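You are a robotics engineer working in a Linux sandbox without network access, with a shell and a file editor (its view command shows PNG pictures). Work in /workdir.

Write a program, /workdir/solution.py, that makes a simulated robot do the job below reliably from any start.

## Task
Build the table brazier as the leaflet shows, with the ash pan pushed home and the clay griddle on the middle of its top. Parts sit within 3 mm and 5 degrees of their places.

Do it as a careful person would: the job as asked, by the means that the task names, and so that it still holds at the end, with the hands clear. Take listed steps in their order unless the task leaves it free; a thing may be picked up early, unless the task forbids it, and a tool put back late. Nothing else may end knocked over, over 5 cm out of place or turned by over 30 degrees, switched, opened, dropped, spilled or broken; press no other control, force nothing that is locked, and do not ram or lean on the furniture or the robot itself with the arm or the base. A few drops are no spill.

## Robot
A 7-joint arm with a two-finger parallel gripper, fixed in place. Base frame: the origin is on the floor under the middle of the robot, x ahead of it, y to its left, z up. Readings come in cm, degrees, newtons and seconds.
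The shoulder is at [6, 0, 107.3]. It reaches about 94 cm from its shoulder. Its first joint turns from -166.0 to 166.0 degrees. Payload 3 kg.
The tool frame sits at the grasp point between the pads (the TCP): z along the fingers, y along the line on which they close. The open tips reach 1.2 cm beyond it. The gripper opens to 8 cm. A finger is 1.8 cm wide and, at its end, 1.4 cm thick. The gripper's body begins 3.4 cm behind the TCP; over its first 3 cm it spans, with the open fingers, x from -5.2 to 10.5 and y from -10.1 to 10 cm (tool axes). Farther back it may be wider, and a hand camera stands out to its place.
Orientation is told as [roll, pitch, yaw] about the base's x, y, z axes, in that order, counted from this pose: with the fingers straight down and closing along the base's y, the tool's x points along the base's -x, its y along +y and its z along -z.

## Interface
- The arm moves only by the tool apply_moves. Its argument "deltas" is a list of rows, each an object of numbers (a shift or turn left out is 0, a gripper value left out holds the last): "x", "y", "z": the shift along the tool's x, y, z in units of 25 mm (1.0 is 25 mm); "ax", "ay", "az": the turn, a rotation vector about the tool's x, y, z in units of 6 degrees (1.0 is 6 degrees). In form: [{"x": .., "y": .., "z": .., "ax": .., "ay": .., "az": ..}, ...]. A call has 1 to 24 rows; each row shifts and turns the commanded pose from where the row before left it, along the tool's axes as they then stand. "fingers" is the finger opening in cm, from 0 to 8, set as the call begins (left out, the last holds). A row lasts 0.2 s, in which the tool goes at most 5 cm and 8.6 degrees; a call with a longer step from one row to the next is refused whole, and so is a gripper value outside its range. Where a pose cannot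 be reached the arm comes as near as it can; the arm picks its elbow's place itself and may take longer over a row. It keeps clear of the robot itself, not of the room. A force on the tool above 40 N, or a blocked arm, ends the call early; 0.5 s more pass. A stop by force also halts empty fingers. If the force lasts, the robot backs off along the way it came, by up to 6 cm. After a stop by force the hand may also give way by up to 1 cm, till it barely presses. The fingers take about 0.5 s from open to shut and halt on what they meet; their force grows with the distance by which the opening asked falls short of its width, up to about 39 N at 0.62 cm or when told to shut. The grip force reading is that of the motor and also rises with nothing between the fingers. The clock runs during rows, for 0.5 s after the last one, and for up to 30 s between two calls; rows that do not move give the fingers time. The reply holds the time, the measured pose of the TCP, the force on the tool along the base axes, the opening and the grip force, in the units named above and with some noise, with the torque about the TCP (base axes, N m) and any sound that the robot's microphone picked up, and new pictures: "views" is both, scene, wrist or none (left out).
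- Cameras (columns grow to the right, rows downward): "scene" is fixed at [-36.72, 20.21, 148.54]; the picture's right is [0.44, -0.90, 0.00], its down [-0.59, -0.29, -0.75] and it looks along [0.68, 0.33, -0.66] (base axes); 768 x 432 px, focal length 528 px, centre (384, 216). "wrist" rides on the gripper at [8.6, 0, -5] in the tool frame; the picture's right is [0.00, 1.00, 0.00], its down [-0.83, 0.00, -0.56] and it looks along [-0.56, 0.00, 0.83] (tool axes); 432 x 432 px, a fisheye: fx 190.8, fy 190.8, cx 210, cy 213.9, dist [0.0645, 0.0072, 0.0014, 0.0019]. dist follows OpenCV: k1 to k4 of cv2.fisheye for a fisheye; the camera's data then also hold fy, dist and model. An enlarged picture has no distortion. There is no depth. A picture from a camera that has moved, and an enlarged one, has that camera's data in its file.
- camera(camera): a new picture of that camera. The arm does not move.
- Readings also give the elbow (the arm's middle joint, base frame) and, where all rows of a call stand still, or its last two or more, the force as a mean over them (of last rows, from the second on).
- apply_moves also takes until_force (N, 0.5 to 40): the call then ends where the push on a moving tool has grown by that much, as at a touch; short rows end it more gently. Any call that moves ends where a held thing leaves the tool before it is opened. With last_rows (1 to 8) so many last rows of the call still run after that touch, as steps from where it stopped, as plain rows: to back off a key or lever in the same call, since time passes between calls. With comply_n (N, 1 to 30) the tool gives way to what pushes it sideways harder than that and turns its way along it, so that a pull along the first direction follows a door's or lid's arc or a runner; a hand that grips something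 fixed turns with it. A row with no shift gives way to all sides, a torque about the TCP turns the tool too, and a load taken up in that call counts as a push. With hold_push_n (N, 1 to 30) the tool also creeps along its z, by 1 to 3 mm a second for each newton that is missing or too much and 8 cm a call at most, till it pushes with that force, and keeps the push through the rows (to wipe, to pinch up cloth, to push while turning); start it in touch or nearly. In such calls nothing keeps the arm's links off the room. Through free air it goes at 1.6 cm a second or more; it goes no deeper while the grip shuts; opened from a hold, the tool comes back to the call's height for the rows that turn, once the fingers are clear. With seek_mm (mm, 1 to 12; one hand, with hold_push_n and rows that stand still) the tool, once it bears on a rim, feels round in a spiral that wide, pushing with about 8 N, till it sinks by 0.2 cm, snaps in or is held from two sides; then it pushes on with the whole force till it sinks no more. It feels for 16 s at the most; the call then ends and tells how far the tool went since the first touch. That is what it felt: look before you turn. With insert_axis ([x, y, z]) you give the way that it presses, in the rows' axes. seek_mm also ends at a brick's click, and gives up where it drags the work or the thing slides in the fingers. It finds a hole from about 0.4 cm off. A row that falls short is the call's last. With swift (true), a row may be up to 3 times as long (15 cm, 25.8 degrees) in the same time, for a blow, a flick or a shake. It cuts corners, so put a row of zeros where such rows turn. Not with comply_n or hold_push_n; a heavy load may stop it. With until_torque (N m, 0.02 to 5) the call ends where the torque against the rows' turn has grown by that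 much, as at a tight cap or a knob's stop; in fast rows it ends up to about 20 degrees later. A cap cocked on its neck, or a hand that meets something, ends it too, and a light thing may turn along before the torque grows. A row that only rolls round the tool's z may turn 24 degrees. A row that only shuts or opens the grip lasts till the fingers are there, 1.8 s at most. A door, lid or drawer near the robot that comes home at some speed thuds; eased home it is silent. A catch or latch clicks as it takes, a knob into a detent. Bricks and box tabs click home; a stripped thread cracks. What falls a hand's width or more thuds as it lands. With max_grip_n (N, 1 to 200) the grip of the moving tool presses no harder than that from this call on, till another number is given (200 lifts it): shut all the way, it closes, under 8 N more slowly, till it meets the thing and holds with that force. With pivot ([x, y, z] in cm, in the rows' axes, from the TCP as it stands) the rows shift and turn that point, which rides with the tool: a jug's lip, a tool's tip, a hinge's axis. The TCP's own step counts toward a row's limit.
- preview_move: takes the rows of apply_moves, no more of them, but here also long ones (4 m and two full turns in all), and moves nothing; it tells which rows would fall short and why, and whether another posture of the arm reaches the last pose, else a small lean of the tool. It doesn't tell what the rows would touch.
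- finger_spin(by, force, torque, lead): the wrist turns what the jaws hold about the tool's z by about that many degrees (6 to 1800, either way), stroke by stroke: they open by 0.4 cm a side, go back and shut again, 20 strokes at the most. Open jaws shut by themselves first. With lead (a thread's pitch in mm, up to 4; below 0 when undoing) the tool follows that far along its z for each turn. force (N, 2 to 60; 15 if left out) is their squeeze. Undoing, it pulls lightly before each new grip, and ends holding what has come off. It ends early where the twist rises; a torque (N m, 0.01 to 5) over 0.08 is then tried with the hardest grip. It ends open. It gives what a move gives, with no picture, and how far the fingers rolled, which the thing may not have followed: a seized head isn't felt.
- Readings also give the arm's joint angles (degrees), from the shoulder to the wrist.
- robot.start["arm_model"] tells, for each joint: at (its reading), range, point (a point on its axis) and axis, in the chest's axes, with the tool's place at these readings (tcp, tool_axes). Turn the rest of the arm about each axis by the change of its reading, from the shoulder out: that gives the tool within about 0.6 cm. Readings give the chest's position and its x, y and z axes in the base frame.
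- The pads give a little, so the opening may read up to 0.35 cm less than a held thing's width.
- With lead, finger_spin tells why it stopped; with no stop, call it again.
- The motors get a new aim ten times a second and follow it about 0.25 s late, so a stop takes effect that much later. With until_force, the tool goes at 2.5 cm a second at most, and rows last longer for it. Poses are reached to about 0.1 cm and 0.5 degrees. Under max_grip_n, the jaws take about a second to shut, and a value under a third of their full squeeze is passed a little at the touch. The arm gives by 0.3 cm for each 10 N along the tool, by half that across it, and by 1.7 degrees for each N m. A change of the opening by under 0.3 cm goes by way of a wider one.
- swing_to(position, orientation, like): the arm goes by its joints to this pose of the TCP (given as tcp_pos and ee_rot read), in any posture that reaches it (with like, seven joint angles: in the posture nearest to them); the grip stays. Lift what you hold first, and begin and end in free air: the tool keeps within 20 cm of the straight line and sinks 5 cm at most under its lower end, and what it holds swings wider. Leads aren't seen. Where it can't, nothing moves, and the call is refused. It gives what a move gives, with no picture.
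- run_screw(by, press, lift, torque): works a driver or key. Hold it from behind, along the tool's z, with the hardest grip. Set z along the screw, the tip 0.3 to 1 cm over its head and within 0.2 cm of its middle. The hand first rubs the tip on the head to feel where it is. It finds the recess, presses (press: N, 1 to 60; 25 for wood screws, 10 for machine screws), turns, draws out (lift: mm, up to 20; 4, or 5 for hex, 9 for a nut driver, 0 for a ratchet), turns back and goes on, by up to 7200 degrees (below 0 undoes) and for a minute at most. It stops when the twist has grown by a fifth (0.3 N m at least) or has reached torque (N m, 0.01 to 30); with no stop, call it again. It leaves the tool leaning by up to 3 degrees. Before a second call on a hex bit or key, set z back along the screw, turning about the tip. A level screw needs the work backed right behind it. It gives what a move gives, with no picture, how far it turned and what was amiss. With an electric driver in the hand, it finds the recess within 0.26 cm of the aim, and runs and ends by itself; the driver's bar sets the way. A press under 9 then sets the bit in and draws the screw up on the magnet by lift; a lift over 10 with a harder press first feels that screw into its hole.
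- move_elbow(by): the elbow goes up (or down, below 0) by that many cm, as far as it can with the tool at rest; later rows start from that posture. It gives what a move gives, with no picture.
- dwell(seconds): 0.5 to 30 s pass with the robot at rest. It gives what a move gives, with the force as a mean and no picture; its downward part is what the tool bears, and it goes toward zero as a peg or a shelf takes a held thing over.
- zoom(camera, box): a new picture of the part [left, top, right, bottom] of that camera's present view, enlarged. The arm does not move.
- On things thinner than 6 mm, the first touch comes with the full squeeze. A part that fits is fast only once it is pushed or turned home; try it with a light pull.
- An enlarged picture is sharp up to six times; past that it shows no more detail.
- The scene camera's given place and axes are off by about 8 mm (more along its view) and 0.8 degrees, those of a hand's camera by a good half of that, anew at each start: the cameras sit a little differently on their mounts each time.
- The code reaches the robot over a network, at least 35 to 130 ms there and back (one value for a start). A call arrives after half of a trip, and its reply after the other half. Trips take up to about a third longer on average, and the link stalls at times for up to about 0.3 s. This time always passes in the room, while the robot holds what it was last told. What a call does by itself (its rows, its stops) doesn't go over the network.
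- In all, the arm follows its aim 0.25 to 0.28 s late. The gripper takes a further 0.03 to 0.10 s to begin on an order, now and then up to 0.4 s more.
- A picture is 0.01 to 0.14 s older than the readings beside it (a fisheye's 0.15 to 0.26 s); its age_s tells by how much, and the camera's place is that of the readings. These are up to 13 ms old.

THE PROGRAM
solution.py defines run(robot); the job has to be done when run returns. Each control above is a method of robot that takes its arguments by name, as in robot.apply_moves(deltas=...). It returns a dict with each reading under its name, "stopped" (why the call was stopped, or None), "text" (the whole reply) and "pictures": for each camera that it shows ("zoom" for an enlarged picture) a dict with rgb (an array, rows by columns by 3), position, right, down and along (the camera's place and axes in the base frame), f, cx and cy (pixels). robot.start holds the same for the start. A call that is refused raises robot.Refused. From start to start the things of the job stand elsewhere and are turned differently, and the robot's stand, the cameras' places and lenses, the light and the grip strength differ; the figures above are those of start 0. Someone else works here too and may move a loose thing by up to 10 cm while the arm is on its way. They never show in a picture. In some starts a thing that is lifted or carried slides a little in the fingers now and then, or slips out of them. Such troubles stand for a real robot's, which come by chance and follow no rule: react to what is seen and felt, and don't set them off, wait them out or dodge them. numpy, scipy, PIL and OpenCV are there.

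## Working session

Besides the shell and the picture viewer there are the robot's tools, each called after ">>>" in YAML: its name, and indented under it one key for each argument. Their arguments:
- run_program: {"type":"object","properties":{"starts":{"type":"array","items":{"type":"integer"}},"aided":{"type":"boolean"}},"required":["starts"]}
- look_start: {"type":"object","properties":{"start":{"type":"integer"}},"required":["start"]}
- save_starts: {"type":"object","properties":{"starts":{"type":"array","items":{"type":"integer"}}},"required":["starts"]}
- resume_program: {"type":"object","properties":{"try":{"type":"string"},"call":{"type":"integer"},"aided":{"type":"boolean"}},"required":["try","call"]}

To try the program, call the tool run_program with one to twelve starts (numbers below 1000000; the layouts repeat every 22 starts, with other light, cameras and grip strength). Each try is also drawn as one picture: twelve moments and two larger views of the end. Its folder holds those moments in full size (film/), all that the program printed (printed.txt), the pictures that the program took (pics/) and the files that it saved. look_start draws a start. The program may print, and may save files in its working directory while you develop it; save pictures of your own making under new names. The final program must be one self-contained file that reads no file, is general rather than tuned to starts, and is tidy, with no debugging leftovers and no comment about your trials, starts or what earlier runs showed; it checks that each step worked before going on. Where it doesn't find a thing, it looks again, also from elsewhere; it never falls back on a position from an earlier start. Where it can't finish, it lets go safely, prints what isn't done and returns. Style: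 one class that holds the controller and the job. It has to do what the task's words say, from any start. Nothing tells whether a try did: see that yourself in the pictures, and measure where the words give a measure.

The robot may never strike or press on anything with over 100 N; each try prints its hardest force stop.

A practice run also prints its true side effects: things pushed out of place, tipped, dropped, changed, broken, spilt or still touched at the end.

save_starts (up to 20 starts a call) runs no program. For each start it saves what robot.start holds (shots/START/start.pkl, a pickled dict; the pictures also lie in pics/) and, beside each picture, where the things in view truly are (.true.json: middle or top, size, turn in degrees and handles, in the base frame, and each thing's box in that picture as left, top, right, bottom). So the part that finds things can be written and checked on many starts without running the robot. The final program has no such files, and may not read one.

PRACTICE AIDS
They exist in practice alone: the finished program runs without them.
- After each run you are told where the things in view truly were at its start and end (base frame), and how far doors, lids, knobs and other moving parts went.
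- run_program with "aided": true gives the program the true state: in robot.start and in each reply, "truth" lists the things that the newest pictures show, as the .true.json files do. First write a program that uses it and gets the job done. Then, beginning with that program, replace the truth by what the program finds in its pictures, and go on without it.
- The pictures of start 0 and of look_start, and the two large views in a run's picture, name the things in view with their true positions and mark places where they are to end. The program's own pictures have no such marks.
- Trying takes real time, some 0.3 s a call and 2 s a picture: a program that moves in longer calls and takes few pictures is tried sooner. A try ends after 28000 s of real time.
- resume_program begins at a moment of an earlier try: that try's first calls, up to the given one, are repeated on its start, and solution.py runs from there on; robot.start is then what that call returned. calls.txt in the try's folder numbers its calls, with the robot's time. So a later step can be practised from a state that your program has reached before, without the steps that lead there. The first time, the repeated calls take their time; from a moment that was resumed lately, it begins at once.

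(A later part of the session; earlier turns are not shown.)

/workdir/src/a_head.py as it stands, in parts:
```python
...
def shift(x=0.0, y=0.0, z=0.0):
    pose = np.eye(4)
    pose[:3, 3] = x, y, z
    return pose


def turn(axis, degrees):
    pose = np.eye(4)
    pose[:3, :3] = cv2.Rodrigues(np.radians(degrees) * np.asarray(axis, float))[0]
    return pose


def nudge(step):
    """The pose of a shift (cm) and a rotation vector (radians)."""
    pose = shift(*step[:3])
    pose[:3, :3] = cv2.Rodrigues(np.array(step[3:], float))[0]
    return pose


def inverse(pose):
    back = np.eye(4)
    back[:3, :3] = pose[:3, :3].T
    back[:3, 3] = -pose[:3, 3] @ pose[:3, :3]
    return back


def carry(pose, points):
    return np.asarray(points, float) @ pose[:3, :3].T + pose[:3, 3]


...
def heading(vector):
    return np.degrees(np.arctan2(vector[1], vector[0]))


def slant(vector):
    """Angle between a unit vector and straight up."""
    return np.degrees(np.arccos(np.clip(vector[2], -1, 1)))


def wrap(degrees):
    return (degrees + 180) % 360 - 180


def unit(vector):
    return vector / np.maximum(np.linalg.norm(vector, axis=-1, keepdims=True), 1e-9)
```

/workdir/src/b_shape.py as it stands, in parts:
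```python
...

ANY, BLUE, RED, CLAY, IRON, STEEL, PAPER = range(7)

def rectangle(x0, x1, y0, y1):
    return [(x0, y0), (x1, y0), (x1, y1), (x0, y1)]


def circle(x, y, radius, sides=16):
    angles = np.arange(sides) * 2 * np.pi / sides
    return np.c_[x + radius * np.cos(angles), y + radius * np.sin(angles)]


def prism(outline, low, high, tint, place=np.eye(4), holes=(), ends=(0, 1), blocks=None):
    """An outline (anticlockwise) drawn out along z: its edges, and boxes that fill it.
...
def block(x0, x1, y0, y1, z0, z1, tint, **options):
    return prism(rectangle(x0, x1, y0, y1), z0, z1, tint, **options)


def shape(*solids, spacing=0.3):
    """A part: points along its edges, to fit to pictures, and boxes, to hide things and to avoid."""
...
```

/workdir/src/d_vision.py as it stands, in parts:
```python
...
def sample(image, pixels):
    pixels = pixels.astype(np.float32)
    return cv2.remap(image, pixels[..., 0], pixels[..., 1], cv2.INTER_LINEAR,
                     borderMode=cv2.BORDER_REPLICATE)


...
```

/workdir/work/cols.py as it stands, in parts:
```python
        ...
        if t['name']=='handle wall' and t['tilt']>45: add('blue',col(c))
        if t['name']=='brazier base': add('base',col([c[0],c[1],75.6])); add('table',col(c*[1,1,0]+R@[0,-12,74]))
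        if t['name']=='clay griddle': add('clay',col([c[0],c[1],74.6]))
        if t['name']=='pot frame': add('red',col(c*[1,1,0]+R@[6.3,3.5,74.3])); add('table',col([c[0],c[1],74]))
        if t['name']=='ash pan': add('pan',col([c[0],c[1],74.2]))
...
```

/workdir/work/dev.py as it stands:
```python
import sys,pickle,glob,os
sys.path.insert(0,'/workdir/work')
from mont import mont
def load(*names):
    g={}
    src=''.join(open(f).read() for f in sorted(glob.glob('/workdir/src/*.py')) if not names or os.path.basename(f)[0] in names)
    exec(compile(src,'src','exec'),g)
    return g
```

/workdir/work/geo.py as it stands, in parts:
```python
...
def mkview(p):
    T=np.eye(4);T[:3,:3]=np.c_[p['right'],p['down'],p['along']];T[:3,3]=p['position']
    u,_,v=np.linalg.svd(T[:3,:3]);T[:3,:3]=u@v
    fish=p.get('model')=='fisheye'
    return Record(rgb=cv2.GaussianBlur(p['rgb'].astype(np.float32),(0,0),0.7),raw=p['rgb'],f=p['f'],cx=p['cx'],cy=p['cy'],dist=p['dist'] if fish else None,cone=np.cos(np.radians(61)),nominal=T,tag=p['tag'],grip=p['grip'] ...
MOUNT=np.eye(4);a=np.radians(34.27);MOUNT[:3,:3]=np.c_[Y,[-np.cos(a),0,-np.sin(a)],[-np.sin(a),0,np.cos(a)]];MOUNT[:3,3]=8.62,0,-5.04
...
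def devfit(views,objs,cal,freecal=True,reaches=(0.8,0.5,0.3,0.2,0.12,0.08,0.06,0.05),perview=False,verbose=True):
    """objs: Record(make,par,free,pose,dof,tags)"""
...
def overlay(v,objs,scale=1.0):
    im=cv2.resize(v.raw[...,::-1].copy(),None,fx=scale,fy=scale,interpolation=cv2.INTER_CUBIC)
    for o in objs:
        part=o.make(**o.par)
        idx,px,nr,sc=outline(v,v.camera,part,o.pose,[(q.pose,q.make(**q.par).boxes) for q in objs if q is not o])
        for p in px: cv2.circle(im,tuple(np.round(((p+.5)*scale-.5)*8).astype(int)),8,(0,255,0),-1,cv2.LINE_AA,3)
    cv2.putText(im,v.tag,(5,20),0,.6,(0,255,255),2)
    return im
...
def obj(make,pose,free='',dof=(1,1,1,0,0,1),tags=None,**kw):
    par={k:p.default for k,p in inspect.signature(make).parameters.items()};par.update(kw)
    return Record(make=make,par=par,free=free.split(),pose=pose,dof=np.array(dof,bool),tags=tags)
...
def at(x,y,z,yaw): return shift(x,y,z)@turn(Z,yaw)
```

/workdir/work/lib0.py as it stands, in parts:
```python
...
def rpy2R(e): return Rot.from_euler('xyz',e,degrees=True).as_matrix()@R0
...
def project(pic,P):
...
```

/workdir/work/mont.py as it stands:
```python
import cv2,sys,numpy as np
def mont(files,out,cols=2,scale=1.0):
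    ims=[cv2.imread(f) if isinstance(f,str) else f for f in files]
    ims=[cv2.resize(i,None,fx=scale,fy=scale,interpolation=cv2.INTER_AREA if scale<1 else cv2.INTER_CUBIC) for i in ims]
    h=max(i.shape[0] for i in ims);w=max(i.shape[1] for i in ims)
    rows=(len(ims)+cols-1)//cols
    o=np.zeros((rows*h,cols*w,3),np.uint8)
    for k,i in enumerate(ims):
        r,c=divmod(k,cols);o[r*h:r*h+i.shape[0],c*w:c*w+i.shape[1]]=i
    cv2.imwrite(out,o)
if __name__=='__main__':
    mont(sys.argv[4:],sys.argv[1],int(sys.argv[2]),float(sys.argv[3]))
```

View /workdir/work/m1.png

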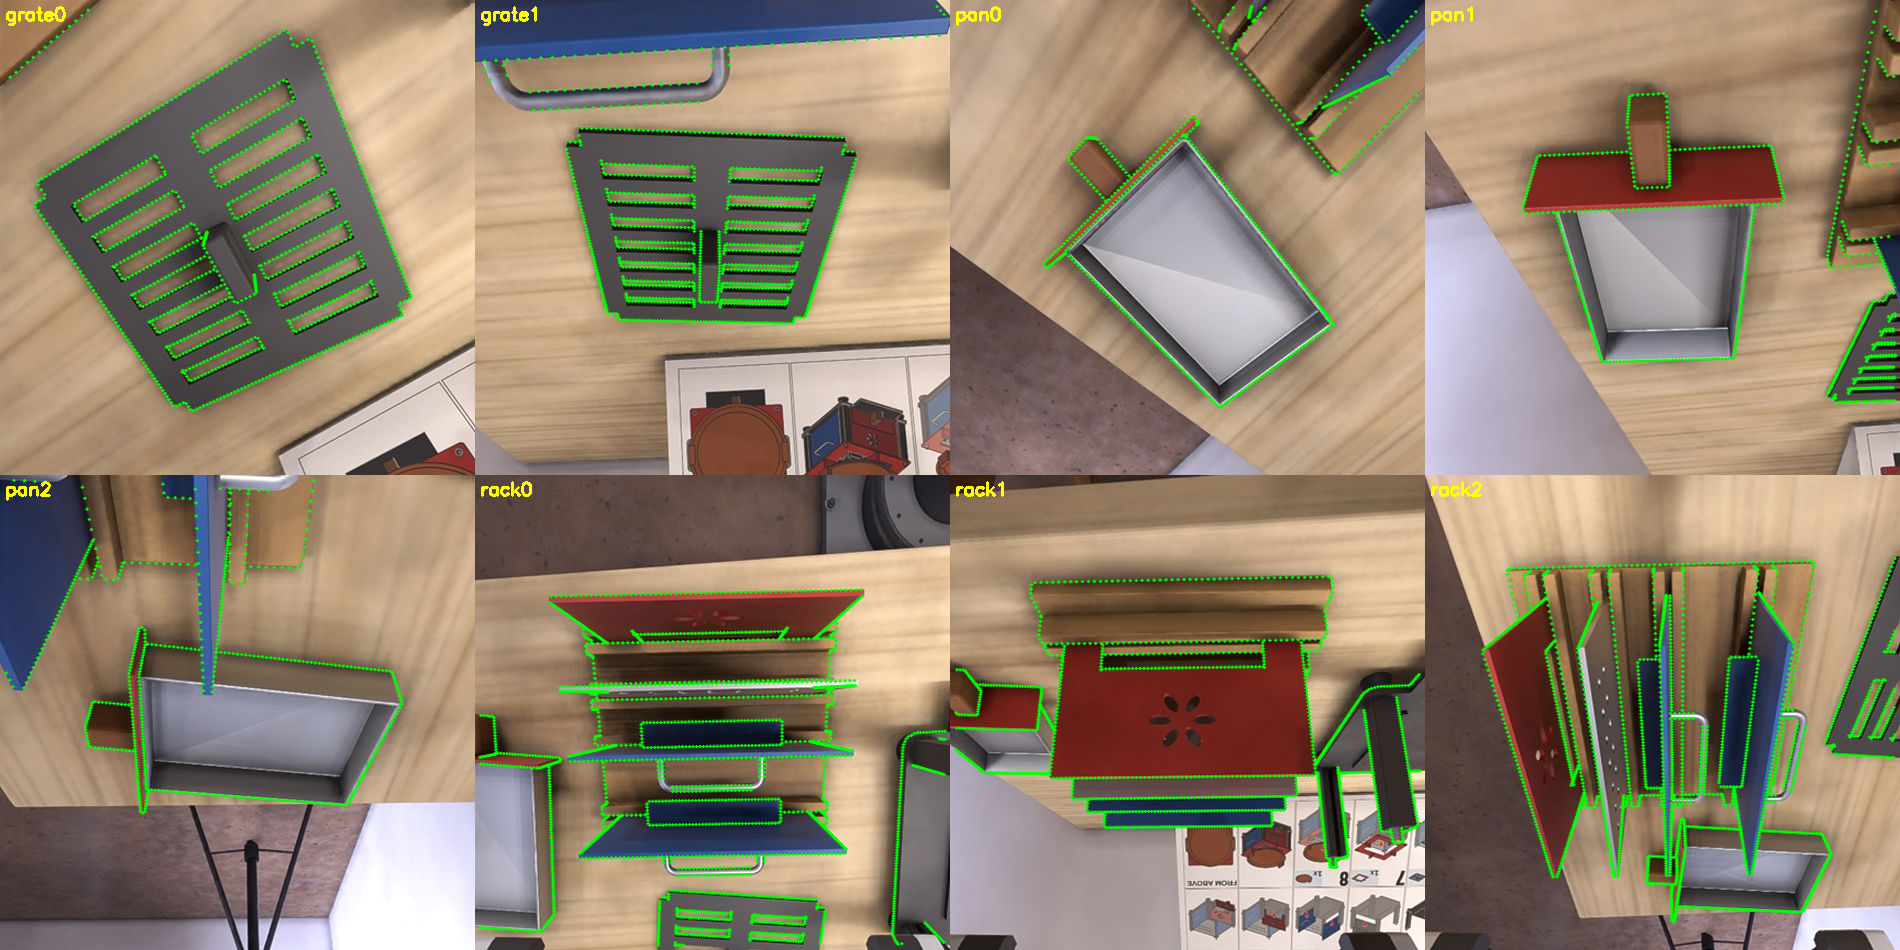

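```bash
cd /workdir/work; cat > g3.py <<'E'
from geo import *
L=pickle.load(open('/workdir/runs/005_start0/log.pkl','rb'))
V=[mkview(p) for p in L if p['kind']=='zoom']
b=obj(base,shift(23.5,55.5,74),'',z1=1.78,z0=1.2,pin=6.95,dof=(1,1,0,0,0,1))
F=(1,1,0,0,0,1);W=(1,1,0,1,0,1)
hw=dict(hx=2.5,hy=1.7,hz=6.8,hr=.2,ly=1.5,l0=3.5,l1=3.8)
O=[b,obj(frame,at(1,67.5,74,0),dof=F),obj(griddle,at(2.8,48.9,74,21),dof=F),
 obj(hwall,at(36.1,67.9,75.5,-96)@turn(X,105)@shift(0,-.2,-4.5),dof=(1,)*6,**hw),
 obj(pan,at(60.7,46.4,74,-4)@shift(0,-4.6,0),dof=F,h=2.35,ft=.25,kw=.68,k0=.5,k1=2.5),obj(dwall,at(42.5,44.3,74.8,-9),dof=W),obj(hwall,at(43.5,50.7,74.8,-9),dof=W,**hw)]
cal=devfit(V,O,np.eye(4),reaches=(1.2,1,.8,.6,.5,.4,.3,.3),verbose=False)
O[1].free='i t hp hr t0 t1 tw th'.split();O[2].free='r z0 z1 l0 l1 lw'.split();O[3].free='c cz hx hy hz'.split();O[4].free='w l h ft kw kl k0 k1'.split();O[6].free='hx hy hz hr'.split()
cal=devfit(V,O,cal,reaches=(.5,.4,.4,.3,.3,.2,.2,.15,.1,.08,.06))
ims=[overlay(v,O,1.1) for v in V if v.tag in('grid0','grid1','frame0','frame1','wall0','wall3','pan3','rack3')]
mont(ims,'m1.png',4)
E
time python3 g3.py
```

```text
cal [ 0.654 -0.128  0.518] [-0.59  0.01 -0.23]
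res {'grid0': (436, 0.0075), 'grid1': (1042, 0.0127), 'frame0': (619, 0.0122), 'frame1': (708, 0.0082), 'wall0': (308, 0.0205), 'wall1': (278, 0.0253), 'wall2': (368, 0.0152), 'wall3': (301, 0.0128), 'pan0': (162, 0.014), 'pan1': (1229, 0.0384), 'pan2': (252, 0.008), 'pan3': (678, 0.0286), 'rack1': (492, 0.0119), 'rack2': (819, 0.0214), 'rack3': (625, 0.0189)}
base [23.441 55.482 74.   ] [ 0.   -0.   -0.07] {}
frame [ 0.958 67.506 74.   ] [ 0.   -0.   -0.02] {'i': 5.195, 't': 0.277, 'hp': 6.948, 'hr': 0.383, 't0': 5.342, 't1': 7.656, 'tw': 0.275, 'th': 2.048}
griddle [ 2.722 48.873 74.   ] [ 0.   -0.   21.04] {'r': 8.301, 'z0': 1.265, 'z1': 1.275, 'l0': 7.629, 'l1': 8.15, 'lw': 1.547}
hwall [40.397 67.428 76.424] [ 1.0495e+02  1.0000e-01 -9.5760e+01] {'c': 0.291, 'cz': 0.582, 'hx': 2.497, 'hy': 1.713, 'hz': 6.799}
pan [60.307 41.778 74.   ] [ 0.   -0.   -4.05] {'w': 3.947, 'l': 12.086, 'h': 2.233, 'ft': 0.201, 'kw': 0.592, 'kl': 2.52, 'k0': 0.412, 'k1': 2.474}
dwall [42.427 44.37  74.8  ] [ 1.37  0.22 -9.14] {}
hwall [43.446 50.78  74.8  ] [ 2.04  0.33 -9.4 ] {'hx': 2.5, 'hy': 1.761, 'hz': 6.785, 'hr': 0.127}
real	0m14.258s
user	0m19.804s
sys	0m0.087s
```

View /workdir/work/m1.png

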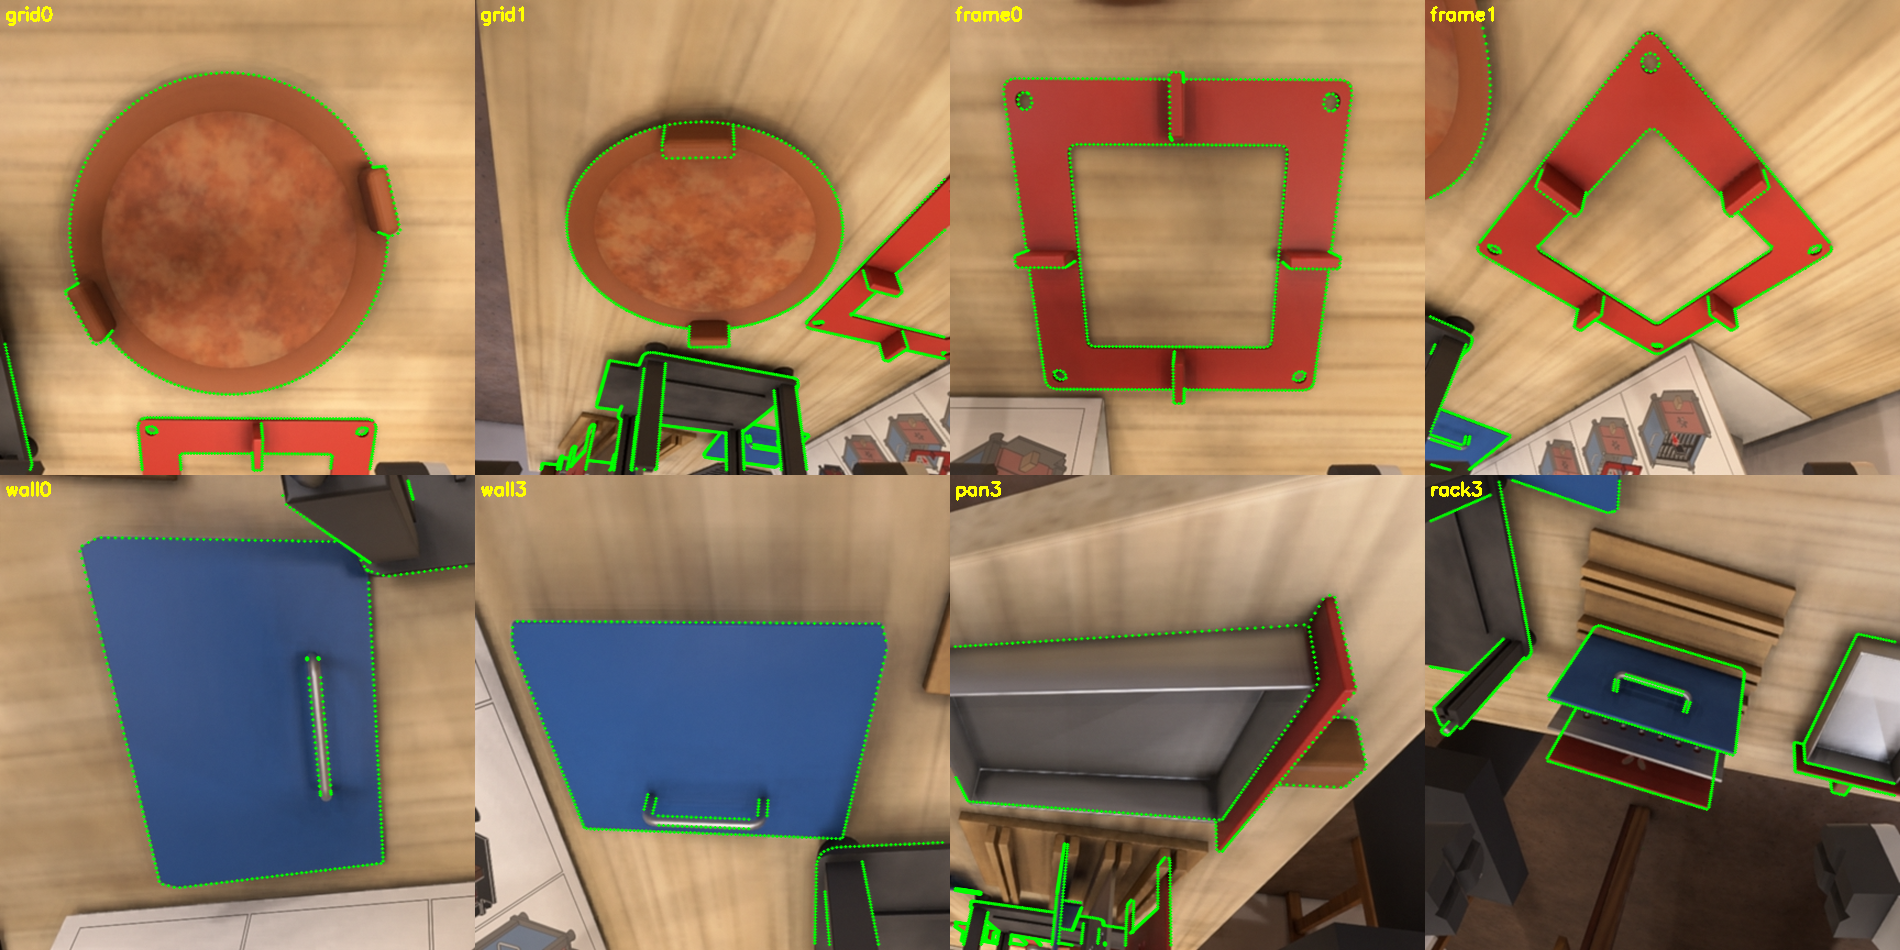

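```bash
cd /workdir/work; cat >> geo.py <<'E'
def ortho(v,T,x0,x1,y0,y1,z,k=150,tick=.2,gamma=.7):
    xs=np.arange(x0,x1,1/k);ys=np.arange(y0,y1,1/k);G=np.stack(np.meshgrid(xs,ys)+(np.full((len(ys),len(xs)),z),),-1)
    im=sample(v.raw.astype(np.float32),project(v,carry(inverse(v.camera)@T,G)))
    im=np.clip(255*(im/255)**gamma,0,255).astype(np.uint8)[...,::-1].copy()
    for t in np.arange(np.ceil(x0/tick)*tick,x1,tick): u=int((t-x0)*k);cv2.line(im,(u,0),(u,12),(0,0,255));cv2.putText(im,f'{t:g}'[:4],(u-10,22),0,.33,(0,0,255))
    for t in np.arange(np.ceil(y0/tick)*tick,y1,tick): u=int((t-y0)*k);cv2.line(im,(0,u),(12,u),(0,0,255));cv2.putText(im,f'{t:g}'[:4],(14,u+3),0,.33,(0,0,255))
    return im
E
cat > g4.py <<'E'
from geo import *
from lib0 import rpy2R
def views(run,cal,kind='zoom'):
    L=pickle.load(open(f'/workdir/runs/{run}/log.pkl','rb'));V=[]
    for p in L:
        if p['kind']==kind:
            v=mkview(p);v.camera=v.nominal@cal;v.tool=np.eye(4);v.tool[:3,:3]=rpy2R(p['rpy']);v.tool[:3,3]=p['tcp'];V.append(v)
    return V
ims=[]
V=views('004_start13',pickle.load(open('cal004.pkl','rb')));B=shift(28.5,50.56,74)
ims+=[ortho(V[0],B,-6.5,6.5,-6.5,6.5,1.78,36,1),ortho(V[10],B,-6.5,6.5,-6.5,6.5,1.78,36,1)]
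cal=nudge([.654,-.128,.518,*np.radians([-.59,.01,-.23])]);V=views('005_start0',cal)
ims+=[ortho(V[0],at(2.722,48.873,74,21.04),6,10,-2,2,3.0,117,.5)]
cal=pickle.load(open('cal006.pkl','rb'));V=views('006_start35',cal)
H=[v for v in V if v.tag.startswith('hand')]
for v in H: v.camera=v.nominal
ims+=[ortho(H[1],H[1].tool@turn(X,90),-11,13,-21,3,0,19.5,2),ortho(H[0],H[0].tool@turn(Z,90)@turn(X,90),-12,12,-21,3,0,19.5,2)]
Fv=[v for v in V if v.tag.startswith('fing')]
for v in Fv[1:]:
    T=v.nominal@inverse(MOUNT); ims+=[ortho(v,T@turn(Z,90)@turn(X,90),-3.5,3.5,-4.5,2.5,0.9,67,.5)]
for v in views('006_start35',cal,'wrist'):
    if v.tag=='leaf0':
        ims+=[ortho(v,shift(31.5,70.75,74)@turn(X,62),-24,24,-8,40,0,9.7,4)]
mont(ims,'m1.png',4)
print([v.grip for v in Fv])
E
time python3 g4.py
```

```text
[8.02, 2.96, 0.0]
real	0m0.991s
user	0m0.896s
sys	0m0.226s
```

View /workdir/work/m1.png

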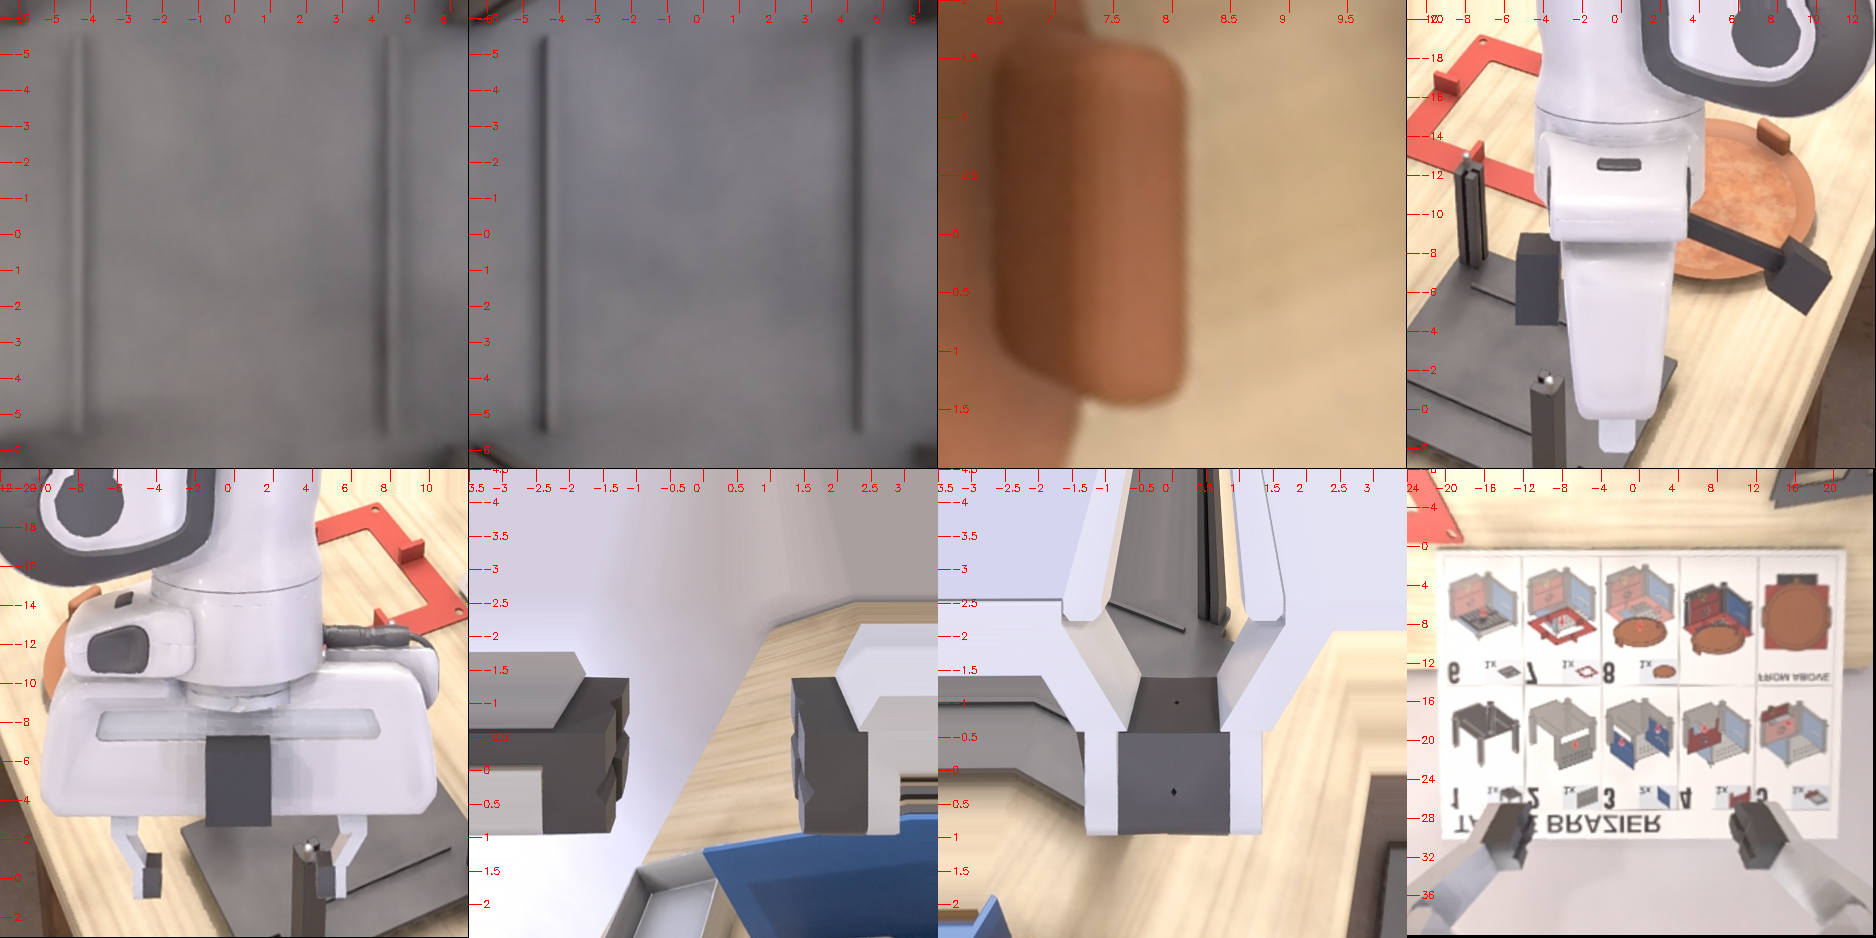

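```bash
cd /workdir; cat > src/c_parts.py <<'E'
# ---------------------------------------------------------------- the kit

FLOOR, POST_TOP, PIN_TOP = 1.8, 10.9, 11.9     # heights on the base, from the table
GROOVE = 6.6                                   # from the base's middle to a wall's plane
WALL_HEIGHT, LEDGE = 9.0, 3.8                  # from a wall's lower edge
HANDLE_OUT, HANDLE_UP = 1.7, 6.8
RACK_FLOOR, RACK_SLOTS = 0.8, (-6.0, -2.75, 0.45, 5.05)
FRAME_HEIGHT = 2.1
UPRIGHT = turn(X, 90)
QUARTERS = [turn(Z, angle) for angle in (0, 90, 180, 270)]


def fourfold(corner):
    return [tuple(carry(quarter, (*point, 0))[:2]) for quarter in QUARTERS for point in corner]


def rounded_square(half, radius):
    return fourfold(circle(half - radius, half - radius, radius, 8)[:3])


def base_shape():
    """Origin on the table amid the posts; the apron points along -y."""
    plate = rounded_square(7.8, 0.8)
    plate[9:9] = [(-5, -7.8), (-5, -10.5), (5, -10.5), (5, -7.8)]
    solids = [prism(plate, 1.2, FLOOR - 0.02, IRON, blocks=[(-7.8, 7.8, -7.8, 7.8), (-5, 5, -10.5, -7.8)])]
    for quarter in QUARTERS:
        solids += [block(5.8, 7.39, 5.8, 7.39, FLOOR, POST_TOP - 0.01, IRON, place=quarter, ends=(1,)),
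                   prism(circle(6.95, 6.95, 0.3, 12), POST_TOP, PIN_TOP - 0.12, ANY, place=quarter, ends=(1,))]
    return shape(*solids)


def wall_shape(tint, notch=False, handle=False):
    """Origin amid the lower edge, z up, y towards the outside."""
    plate = [(6, 0), (6.3, 0.6), (6.3, WALL_HEIGHT), (-6.3, WALL_HEIGHT), (-6.3, 0.6), (-6, 0)]
    blocks = None
    if notch:
        plate += [(-4.3, 0), (-4.3, 3), (4.3, 3), (4.3, 0)]
        blocks = [(-6.3, 6.3, 3, WALL_HEIGHT), (-6.3, -4.3, 0, 3), (4.3, 6.3, 0, 3)]
    solids = [prism(plate, -0.1, 0.1, tint, place=UPRIGHT, blocks=blocks)]
    if handle:
        rod = circle(0, 0, 0.2, 12)
        solids += [block(-4, 4, -1.5, -0.1, LEDGE - 0.25, LEDGE, tint),
                   prism(rod, -2.1, 2.1, METAL, place=shift(0, HANDLE_OUT, HANDLE_UP) @ turn(Y, 90), ends=())]
        solids += [prism(rod, 0.1, 1.3, METAL, place=shift(x, 0, HANDLE_UP) @ turn(X, -90), ends=())
                   for x in (-2.5, 2.5)]
    return shape(*solids)


def pan_shape():
    """Origin under the middle of the front plate's back; the tray lies along +y."""
    return shape(block(-3.98, 3.98, 0, 12.03, 0, 2.32, METAL), block(-4.8, 4.8, -0.22, 0, 0, 3.4, RED),
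                 block(-0.65, 0.65, -2.72, -0.22, 0.5, 2.48, CLAY))


def grate_shape():
    """The fin stands along x."""
    slots = [rectangle(x - 0.4, x + 0.4, y, y + 4.2) for x in np.arange(-3, 4) * 1.5 for y in (-5, 0.8)]
    return shape(prism(fourfold([(6.3, 5.65), (5.65, 5.65), (5.65, 6.3)]), 0, 0.4, IRON, holes=slots),
                 block(-1.3, 1.3, -0.48, 0.48, 0.4, 3, IRON, ends=(1,)), spacing=0.4)


def frame_shape():
    holes = [rounded_square(5.2, 0.3)] + [circle(x, y, 0.4, 12) for x, y in fourfold([(6.95, 6.95)])]
    bands = [(-7.8, 7.8, 5.2, 7.8), (-7.8, 7.8, -7.8, -5.2), (5.2, 7.8, -5.2, 5.2), (-7.8, -5.2, -5.2, 5.2)]
    return shape(prism(rounded_square(7.8, 0.5), 0, 0.3, RED, holes=holes, blocks=bands),
                 *[block(5.32, 7.68, -0.28, 0.28, 0.3, FRAME_HEIGHT - 0.03, RED, place=quarter, ends=(1,))
                   for quarter in QUARTERS])


def griddle_shape():
    """The lugs stand on the x axis."""
    dish = [(-x, x, -y, y) for x, y in ((8.0, 2.1), (7.1, 4.2), (5.8, 5.8), (4.2, 7.1), (2.1, 8.0))]
    return shape(prism(circle(0, 0, 8.3, 90), 1.25, 1.28, CLAY, blocks=dish),
                 *[block(7.25, 8.1, -1.5, 1.5, 1.3, 2.95, CLAY, place=half, ends=(1,)) for half in QUARTERS[::2]])


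def rack_shape():
    ribs = [block(-7.46, 7.46, y + side - 0.28, y + side + 0.28, RACK_FLOOR, 2.2, ANY, ends=(1,))
            for y in RACK_SLOTS for side in (-0.48, 0.48)]
    return shape(block(-7.5, 7.5, -8, 8, 0, RACK_FLOOR, ANY), *ribs, spacing=0.6)


def leaflet_shape():
    """Origin amid the lower edge; the board lies in the x-y plane and faces +z."""
    return shape(block(-21, 21, 0, 30, -0.3, 0, PAPER), spacing=1.0)


SHAPES = {"base": base_shape(), "pierced wall": wall_shape(ANY), "handle wall": wall_shape(BLUE, handle=True),
          "draught wall": wall_shape(RED, notch=True), "ash pan": pan_shape(), "grate": grate_shape(),
          "pot frame": frame_shape(), "griddle": griddle_shape(), "rack": rack_shape(),
          "leaflet": leaflet_shape()}
LEAFLET_LEAN = 62


E
sed -i 's/ANY, BLUE, RED, CLAY, IRON, STEEL, PAPER/ANY, BLUE, RED, CLAY, IRON, METAL, PAPER/' src/b_shape.py; sed -i 's/STEEL:/METAL:/' src/d_vision.py; sed -i 's/STEEL/METAL/g' work/geo.py
cat > src/e_arm.py <<'E'
# ---------------------------------------------------------------- arm and hand

DOWN = turn(Y, 180)                            # the tool with its fingers straight down
TIP = 1.15                                     # how far the finger tips reach beyond the TCP
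CAMERA_MOUNT = shift(8.62, 0, -5.04) @ turn(Y, -34.27) @ turn(Z, 90)
HAND = np.array([[(-2.3, -10.2, -6), (2.3, 10.2, -3.4)], [(-3.1, -10.2, -10.5), (3.1, 10.2, -6)],
                 [(-5.3, -1.8, -8.8), (-2, 1.8, -3.9)], [(6.9, -1.4, -9), (10.6, 1.4, -4.6)],
                 [(3, -0.7, -10.2), (7, 0.7, -6.5)], [(-4.5, -9.5, -15), (4.5, 10.2, -10.5)]])


def hand_boxes(opening):
    """The hand's body and fingers in the tool frame."""
    half = opening / 2
    finger = np.array([[(-0.9, half, -0.9), (0.9, half + 1.4, TIP)],
                       [(-1.05, half + 0.4, -3.4), (1.05, half + 2.3, -0.9)]])
    return np.concatenate([HAND, finger, np.sort(finger * (1, -1, 1), axis=1)])


def blocks_at(pose, boxes):
    """Boxes as rows of centre, three axes and half sizes."""
    rows = np.empty((len(boxes), 5, 3))
    rows[:, 0], rows[:, 1:4], rows[:, 4] = carry(pose, boxes.mean(1)), pose[:3, :3].T, np.ptp(boxes, axis=1) / 2
    return rows


def clearance(these, those):
    """The least gap between two sets of blocks, below zero if they overlap (separating axes)."""
    radius = np.linalg.norm(these[:, None, 4], axis=2) + np.linalg.norm(those[:, 4], axis=1)
    i, j = np.nonzero(np.linalg.norm(these[:, None, 0] - those[:, 0], axis=2) < radius + 4)
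    if not len(i):
        return 4.0
    a, b = these[i], those[j]
    mixed = np.cross(a[:, 1:4, None], b[:, None, 1:4]).reshape(-1, 9, 3)
    axes = np.concatenate([a[:, 1:4], b[:, 1:4], unit(mixed + 1e-7 * a[:, 1:2])], 1)
    width = sum(np.abs(axes @ c[:, 1:4].transpose(0, 2, 1)) @ c[:, 4, :, None] for c in (a, b))
    apart = np.abs(axes @ (a[:, 0] - b[:, 0])[:, :, None]) - width
    return min(4.0, float(apart.max(1).min()))


def lowest(blocks):
    return float(np.min(blocks[:, 0, 2] - np.sum(np.abs(blocks[:, 1:4, 2]) * blocks[:, 4], 1)))


def arm_from(start):
    """The arm's joints in the robot's frame, from the readings at the start."""
    model, chest = start["arm_model"], np.array(start["chest position"])
    tool = shift(*(chest + model["tcp"]))
    tool[:3, :3] = Rotation.from_matrix(np.transpose(model["tool_axes"])).as_matrix()
    return Record(at=np.radians(model["at"]), limits=np.radians(model["range"]).T, tool=tool,
                  points=chest + model["point"], axes=unit(np.array(model["axis"])))


def forward(arm, joints):
    """For rows of joint angles (radians): tool poses, and each joint's point and axis."""
    frame = np.tile(np.eye(4), (len(joints), 1, 1))
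    points, axes = np.empty((2, len(joints), 7, 3))
    for n, (point, axis) in enumerate(zip(arm.points, arm.axes)):
        points[:, n], axes[:, n] = frame[:, :3, :3] @ point + frame[:, :3, 3], frame[:, :3, :3] @ axis
        angle = (joints[:, n] - arm.at[n])[:, None, None]
        skew = np.cross(np.eye(3), axis)
        step = np.tile(np.eye(4), (len(joints), 1, 1))
        step[:, :3, :3] += np.sin(angle) * skew + (1 - np.cos(angle)) * (skew @ skew)
        step[:, :3, 3] = point - step[:, :3, :3] @ point
        frame = frame @ step
    return frame @ arm.tool, points, axes


def postures(arm, poses, seeds=None):
    """Joint angles with the elbow up for these tool poses, and for each the room left (degrees).

    The room is the least distance of a joint from its end or of the elbow from straight;
    it is below zero where the pose is out of reach.
    """
    poses = np.reshape(poses, (-1, 4, 4))
    low, high = arm.limits.copy()
    low[3], low[5] = np.radians(27), np.radians(-20)
    if seeds is None:
        bearing = heading((poses[:, :3, 3] - 12 * poses[:, :3, 2] - arm.points[0]).T)
        level = Rotation.from_matrix(poses[:, :3, :3] @ DOWN[:3, :3]).as_quat()
        yaw = 2 * np.degrees(np.arctan2(level[:, 2], level[:, 3]))
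        seeds = np.tile([0.0, 25, 0, 100, 0, 60, 0], (len(poses), 1))
        seeds[:, 0], seeds[:, 6] = bearing, wrap(bearing - yaw + 45) - 45
        seeds = np.radians(seeds)
    joints = np.array(np.broadcast_to(seeds, (len(poses), 7)))
    for sweep in range(40):
        reached, points, axes = forward(arm, joints)
        twist = Rotation.from_matrix(poses[:, :3, :3] @ reached[:, :3, :3].transpose(0, 2, 1)).as_rotvec()
        error = np.c_[poses[:, :3, 3] - reached[:, :3, 3], 30 * twist]
        jacobian = np.concatenate([np.cross(axes, reached[:, None, :3, 3] - points), 30 * axes], 2)
        wish = 0.3 * (np.exp(-5 * (joints - low)) - np.exp(-5 * (high - joints)))
        wish[:, 2] -= 0.3 * joints[:, 2]
        wish *= sweep < 30
        square = jacobian.transpose(0, 2, 1) @ jacobian + np.eye(6) * (8 if sweep < 12 else 0.5)
        rest = error[..., None] - jacobian.transpose(0, 2, 1) @ wish[..., None]
        step = wish + (jacobian @ np.linalg.solve(square, rest))[..., 0]
        step /= np.maximum(1, np.abs(step).max(1, keepdims=True) / 0.35)
        joints = np.clip(joints + step, low, high)
    room = np.degrees(np.minimum(joints - low, high - joints).min(1))
    return joints, np.where(np.linalg.norm(error, axis=1) < 0.05, room, -1.0)


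def wrist_blocks(arm, joints):
    """Blocks round the forearm and the wrist."""
    _, (points,), (axes,) = forward(arm, joints[None])
    outward = unit(points[6] - points[5] - axes[6] * np.dot(points[6] - points[5], axes[6]))
    return np.array([[points[5] + 4.2 * outward, outward, axes[5], axes[6], (9.4, 5.5, 6)],
                     [points[5] - 14 * axes[4], axes[4], axes[5], np.cross(axes[4], axes[5]), (18, 10, 5)]])


E
cat > work/layouts.py <<'E'
import json,pickle,glob
from dev import *
def truths():
    out={}
    for s in range(28):
        for c in('scene','wrist'):
            for t in json.load(open(f'/workdir/shots/{s}/pics/000_{c}.true.json'))['things']:
                L=out.setdefault(s%22,[])
                if not any(u['name']==t['name'] and np.linalg.norm(np.subtract(u['centre'],t['centre']))<1 for u in L): L.append(t)
    return out
import numpy as np
if __name__=='__main__':
    for s,L in truths().items():
        n=[t['name'] for t in L]
        print(s,[k for k in ('brazier base','wall rack','brazier leaflet','pot frame','clay griddle','fire grate') if k not in n])
E
cd work; python3 layouts.py | tr '\n' ' '
```

```text
0 ['brazier leaflet'] 1 ['wall rack'] 2 ['brazier leaflet'] 3 ['brazier leaflet'] 4 ['brazier leaflet'] 5 ['brazier leaflet'] 6 ['brazier leaflet'] 7 ['wall rack', 'brazier leaflet'] 8 [] 9 ['brazier base', 'brazier leaflet'] 10 ['wall rack'] 11 ['brazier leaflet'] 12 [] 13 ['wall rack', 'brazier leaflet'] 14 ['brazier leaflet'] 15 ['brazier base', 'brazier leaflet'] 16 ['wall rack'] 17 ['wall rack'] 18 [] 19 [] 20 ['brazier base', 'brazier leaflet'] 21 ['wall rack', 'brazier leaflet'] 
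```

```bash
cd /workdir/work; cat >> layouts.py <<'E'
def world(s,g):
    globals().update({k:v for k,v in g.items() if not k.startswith('__')})
    L=truths()[s];W=[]
    for t in L:
        c=t['centre'];T=shift(c[0],c[1],74)@turn(Z,t['yaw']);n=t['name']
        if n.endswith('wall'):
            tilt=t['tilt'] if t['tilt']>45 else 0
            P=shift(*c)@turn(Z,t['yaw'])@turn(X,tilt)@shift(0,-.2*(n[0]=='h'),-4.5)
        elif n=='ash pan': P=T@shift(0,-4.65,0)
        elif n=='brazier base': P=T@shift(0,1.4,0);n='base'
        elif n in('fire grate','clay griddle','wall rack'): P=T;n=n.split()[1]
        elif n=='pot frame': P=T
        else: continue
        W.append(Record(kind=n,pose=P,part=SHAPES[n]))
    k={w.kind:w for w in W}
    def add(n,P): W.append(Record(kind=n,pose=P,part=SHAPES[n]));k[n]=W[-1]
    if 'rack' not in k: add('rack',k['draught wall'].pose@shift(0,6.1,-.8))
    if 'base' not in k: add('base',{9:shift(23.5,50.5,74),15:shift(51.4,25.2,74)@turn(Z,-45)@shift(0,1.4,0),20:None}[s] if s!=20 else B20())
    add('leaflet',k['base'].pose@shift(3,20.25,0)@turn(X,62))
    return W,k
def B20(): return shift(39.5,46.0,74)@turn(Z,-45)@shift(0,1.4,0)
E
python3 -c "
from layouts import *
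for t in truths()[20]: print(t['name'],t['centre'],t['yaw'],t['tilt'])
"
```

```text
pierced wall [48.3, 26.9, 79.3] -40.0 0
handle wall [57.8, 36.3, 75.8] -34.0 81
handle wall [45.7, 60.5, 75.5] -42.0 105
draught wall [46.1, 24.4, 79.3] -40.0 2
ash pan [71.6, 23.4, 75.7] -63.0 0
fire grate [80.1, 41.6, 75.5] 47.0 0
pot frame [31.1, 71.1, 75.0] -45.0 0
clay griddle [14.5, 60.7, 75.5] 39.0 0
wall rack [50.1, 29.0, 75.1] -40.0 0
```

>>> look_start:
  start: 20

```text
t: 0.0
tcp_pos: [49.12, 1.39, 100.36]
ee_rot: [0.0, 0.0, 0.0]
ft_force: [-0.8, -0.8, -0.3]
wrist_torque: [0.0, 0.0, 0.02]
grip_width: 8.0
grasp_force: 0.0
joint angles: [0.9, -14.8, 1.0, 145.7, 0.3, 49.1, 1.6]
elbow: [6.11, 0.31, 140.14]
chest position: [-0.0, 0.01, 107.3]
chest axes: [[1.0, 0.0002, 0.0], [-0.0002, 1.0, 0.0], [0.0, 0.0, 1.0]]
pictures: runs/007_start20/pics/000_scene.png, runs/007_start20/pics/000_wrist.png
```

```bash
cd /workdir/work; sed -i 's/shift(39.5,46.0,74)/shift(37.6,45.7,74)/' layouts.py; cat > a1.py <<'E'
import layouts,time
from dev import *
g=load('a','b','c','d','e');globals().update(g)
arm=arm_from(pickle.load(open('/workdir/shots/0/start.pkl','rb')))
def pinch(at,yaw,tilt,roll=0): return shift(*at)@turn(Z,yaw)@DOWN@turn(Y,tilt)@turn(X,roll)@shift(0,0,-.3)
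LY=shift(0,0,HANDLE_UP)@turn(X,-90)
def ends(phi,above):
    h=.3+.9*(np.cos(np.radians(phi))+abs(np.sin(np.radians(phi))))
    return LY@(pinch((0,0,h),90,-phi) if above else pinch((0,0,h),-90,phi))
def bar(yaw,tilt,roll): return LY@pinch((0,0,1.7),yaw,tilt,roll)
def clear(T,op,obs):
    hb=blocks_at(T,hand_boxes(op));return min(clearance(hb,obs),lowest(hb[:6])-74)
for s in range(22):
    W,k=layouts.world(s,g)
    out=f'{s}: '
    for w in W:
        if w.kind=='handle wall' and slant(w.pose[:3,2])>45:
            obs=np.concatenate([blocks_at(o.pose,o.part.boxes) for o in W if o is not w and o.kind!='pierced wall' and not(o.kind=='handle wall' and slant(o.pose[:3,2])<45)])
            E=[(p,a) for p in(-30,-15,0,10,20,30) for a in(0,1)]
            T=np.array([w.pose@ends(*e) for e in E]);q,room=postures(arm,T)
            ok=[f'{p}{"ba"[a]}' for (p,a),t,r in zip(E,T,room) if r>6 and clear(t,6.6,obs)>.6]
            B=[(y,t,r) for y in(0,180) for t in(-20,0,20,35) for r in(-15,0,15)]
            T=np.array([w.pose@bar(*e) for e in B]);q,room=postures(arm,T)
            nb=sum(r>6 and clear(t,2.0,obs)>.6 for t,r in zip(T,room))
            out+=f"[r{np.hypot(*(w.pose[:2,3]-(6,0))):.0f} ends {' '.join(ok)} | bar {nb}] "
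    G=k['grate'];obs=np.concatenate([blocks_at(o.pose,o.part.boxes) for o in W if o.kind in('base','rack','leaflet')])
    B=[(y+d,t) for y in(0,90,180,270) for d in (0,-15,15) for t in(0,10,-10,20,-20,30,40,50)]
    T=np.array([G.pose@pinch((0,0,2.2),*e) for e in B]);t0=time.time();q,room=postures(arm,T);t0=time.time()-t0
    ok=sorted([(abs(b[1]),b[0],int(r)) for b,t,r in zip(B,T,room) if r>0 and clear(t,3.5,obs)>.6])
    out+=f" grate r{np.hypot(*(G.pose[:2,3]-(6,0))):.1f} {ok[:2]} best {max(ok,key=lambda a:a[2]) if ok else None}"
    print(out)
    if s in(0,4,5,18,20,6):
      for side in(90,-90):
        P=k['base'].pose@turn(Z,side)@shift(0,GROOVE,FLOOR);obs=np.concatenate([blocks_at(o.pose,o.part.boxes) for o in W if o.kind not in('handle wall','pierced wall')]);o=''
        for e in [(p,a) for p in(-15,0,10,20,30) for a in(0,1)]:
            T=np.array([P@shift(0,0,z)@ends(*e) for z in(10.5,8,6,5,4,3,2,1,0)]);q,room=postures(arm,T)
            good=[r>6 and clear(t,7,obs)>.6 and min(clearance(wrist_blocks(arm,j),obs),lowest(wrist_blocks(arm,j))-74)>1 for t,r,j in zip(T,room,q)]
            n=(good+[False]).index(False);o+=f' {e[0]}{"ba"[e[1]]}:{([None]+[10.5,8,6,5,4,3,2,1,0])[n]}'
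        print('     side',side,o)
print(t0)
E
time python3 a1.py
```

```text
0: [r76 ends  | bar 0]  grate r88.3 [(40, 75, 15), (50, 75, 12)] best (40, 75, 15)
     side 90  -15b:None -15a:6 0b:None 0a:1 10b:None 10a:0 20b:None 20a:0 30b:None 30a:0
     side -90  -15b:10.5 -15a:10.5 0b:5 0a:5 10b:4 10a:4 20b:3 20a:3 30b:2 30a:2
1: [r71 ends  | bar 2]  grate r85.0 [(20, -15, 12), (20, 165, 3)] best (40, 105, 25)
2: [r75 ends -30b -30a -15b -15a | bar 3]  grate r85.2 [(20, 105, 9), (20, 285, 9)] best (40, 105, 26)
3: [r71 ends  | bar 5]  grate r82.4 [(10, 75, 16), (10, 90, 14)] best (20, 75, 31)
4: [r60 ends  | bar 0] [r47 ends 0a 10b 10a 20b 30b | bar 0]  grate r76.6 [(0, -15, 34), (0, 0, 34)] best (20, 75, 42)
     side 90  -15b:None -15a:6 0b:None 0a:1 10b:None 10a:0 20b:None 20a:0 30b:None 30a:0
     side -90  -15b:10.5 -15a:10.5 0b:5 0a:4 10b:4 10a:0 20b:3 20a:0 30b:1 30a:0
5: [r73 ends -30b -30a -15b -15a 0b 0a | bar 7]  grate r82.3 [(10, 0, 5), (10, 15, 14)] best (30, 15, 32)
     side 90  -15b:None -15a:6 0b:None 0a:1 10b:None 10a:0 20b:None 20a:0 30b:None 30a:0
     side -90  -15b:10.5 -15a:10.5 0b:4 0a:2 10b:3 10a:0 20b:2 20a:0 30b:0 30a:0
6: [r76 ends -30b -30a -15b -15a | bar 8] [r65 ends -30b -30a -15b -15a 0b 0a | bar 13]  grate r88.9 [(40, 165, 7), (50, 165, 9)] best (50, 165, 9)
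     side 90  -15b:None -15a:8 0b:None 0a:2 10b:None 10a:0 20b:None 20a:0 30b:None 30a:0
     side -90  -15b:10.5 -15a:10.5 0b:5 0a:5 10b:4 10a:4 20b:3 20a:3 30b:2 30a:2
7: [r74 ends -30b -15b | bar 6]  grate r81.2 [(10, -15, 25), (10, 0, 22)] best (40, 105, 34)
8: [r65 ends  | bar 1] [r69 ends -30b -30a | bar 0]  grate r86.6 [(40, 180, 7), (50, 180, 14)] best (50, 180, 14)
9: [r65 ends -30b -30a -15b -15a 0b | bar 8]  grate r82.8 [(10, 15, 6), (10, 195, 6)] best (30, 195, 31)
10: [r68 ends -30b -30a -15b 0b 10b | bar 0]  grate r88.2 [] best None
11: [r69 ends -30b -30a -15b -15a | bar 3]  grate r86.8 [(30, 180, 9), (30, 195, 18)] best (40, 195, 21)
12: [r62 ends -30b -15b 0b 10b 20b | bar 3]  grate r79.6 [(0, -15, 11), (0, 0, 11)] best (40, 105, 37)
13:  grate r73.6 [(0, -15, 41), (0, 0, 41)] best (20, 15, 46)
14: [r64 ends  | bar 0]  grate r79.1 [(0, -15, 17), (0, 0, 17)] best (30, 195, 38)
15: [r75 ends -30b -30a -15b -15a 0b 0a 10b | bar 13]  grate r87.5 [] best None
16: [r71 ends -30b -30a -15b -15a | bar 4]  grate r82.6 [(10, 75, 15), (10, 90, 14)] best (30, 255, 32)
17: [r71 ends  | bar 0]  grate r88.2 [] best None
18: [r72 ends -15b | bar 0]  grate r85.1 [(20, -15, 1), (20, 165, 9)] best (40, 285, 25)
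     side 90  -15b:None -15a:6 0b:None 0a:1 10b:None 10a:0 20b:None 20a:0 30b:None 30a:0
     side -90  -15b:None -15a:None 0b:None 0a:None 10b:None 10a:None 20b:None 20a:None 30b:2 30a:2
19: [r68 ends -30b -30a | bar 6]  grate r77.1 [(0, -15, 32), (0, 0, 32)] best (20, 75, 41)
20: [r67 ends -30b -30a -15b -15a 0b 0a 10b 10a 20b 20a 30b 30a | bar 15] [r77 ends  | bar 0]  grate r85.0 [] best None
     side 90  -15b:None -15a:8 0b:None 0a:2 10b:None 10a:0 20b:None 20a:0 30b:None 30a:0
     side -90  -15b:10.5 -15a:10.5 0b:8 0a:5 10b:5 10a:4 20b:3 20a:2 30b:1 30a:1
21: [r77 ends  | bar 0]  grate r83.3 [(20, -15, 27), (20, 0, 24)] best (40, 105, 28)
0.047213077545166016
real	0m8.000s
user	0m7.990s
sys	0m0.104s
```

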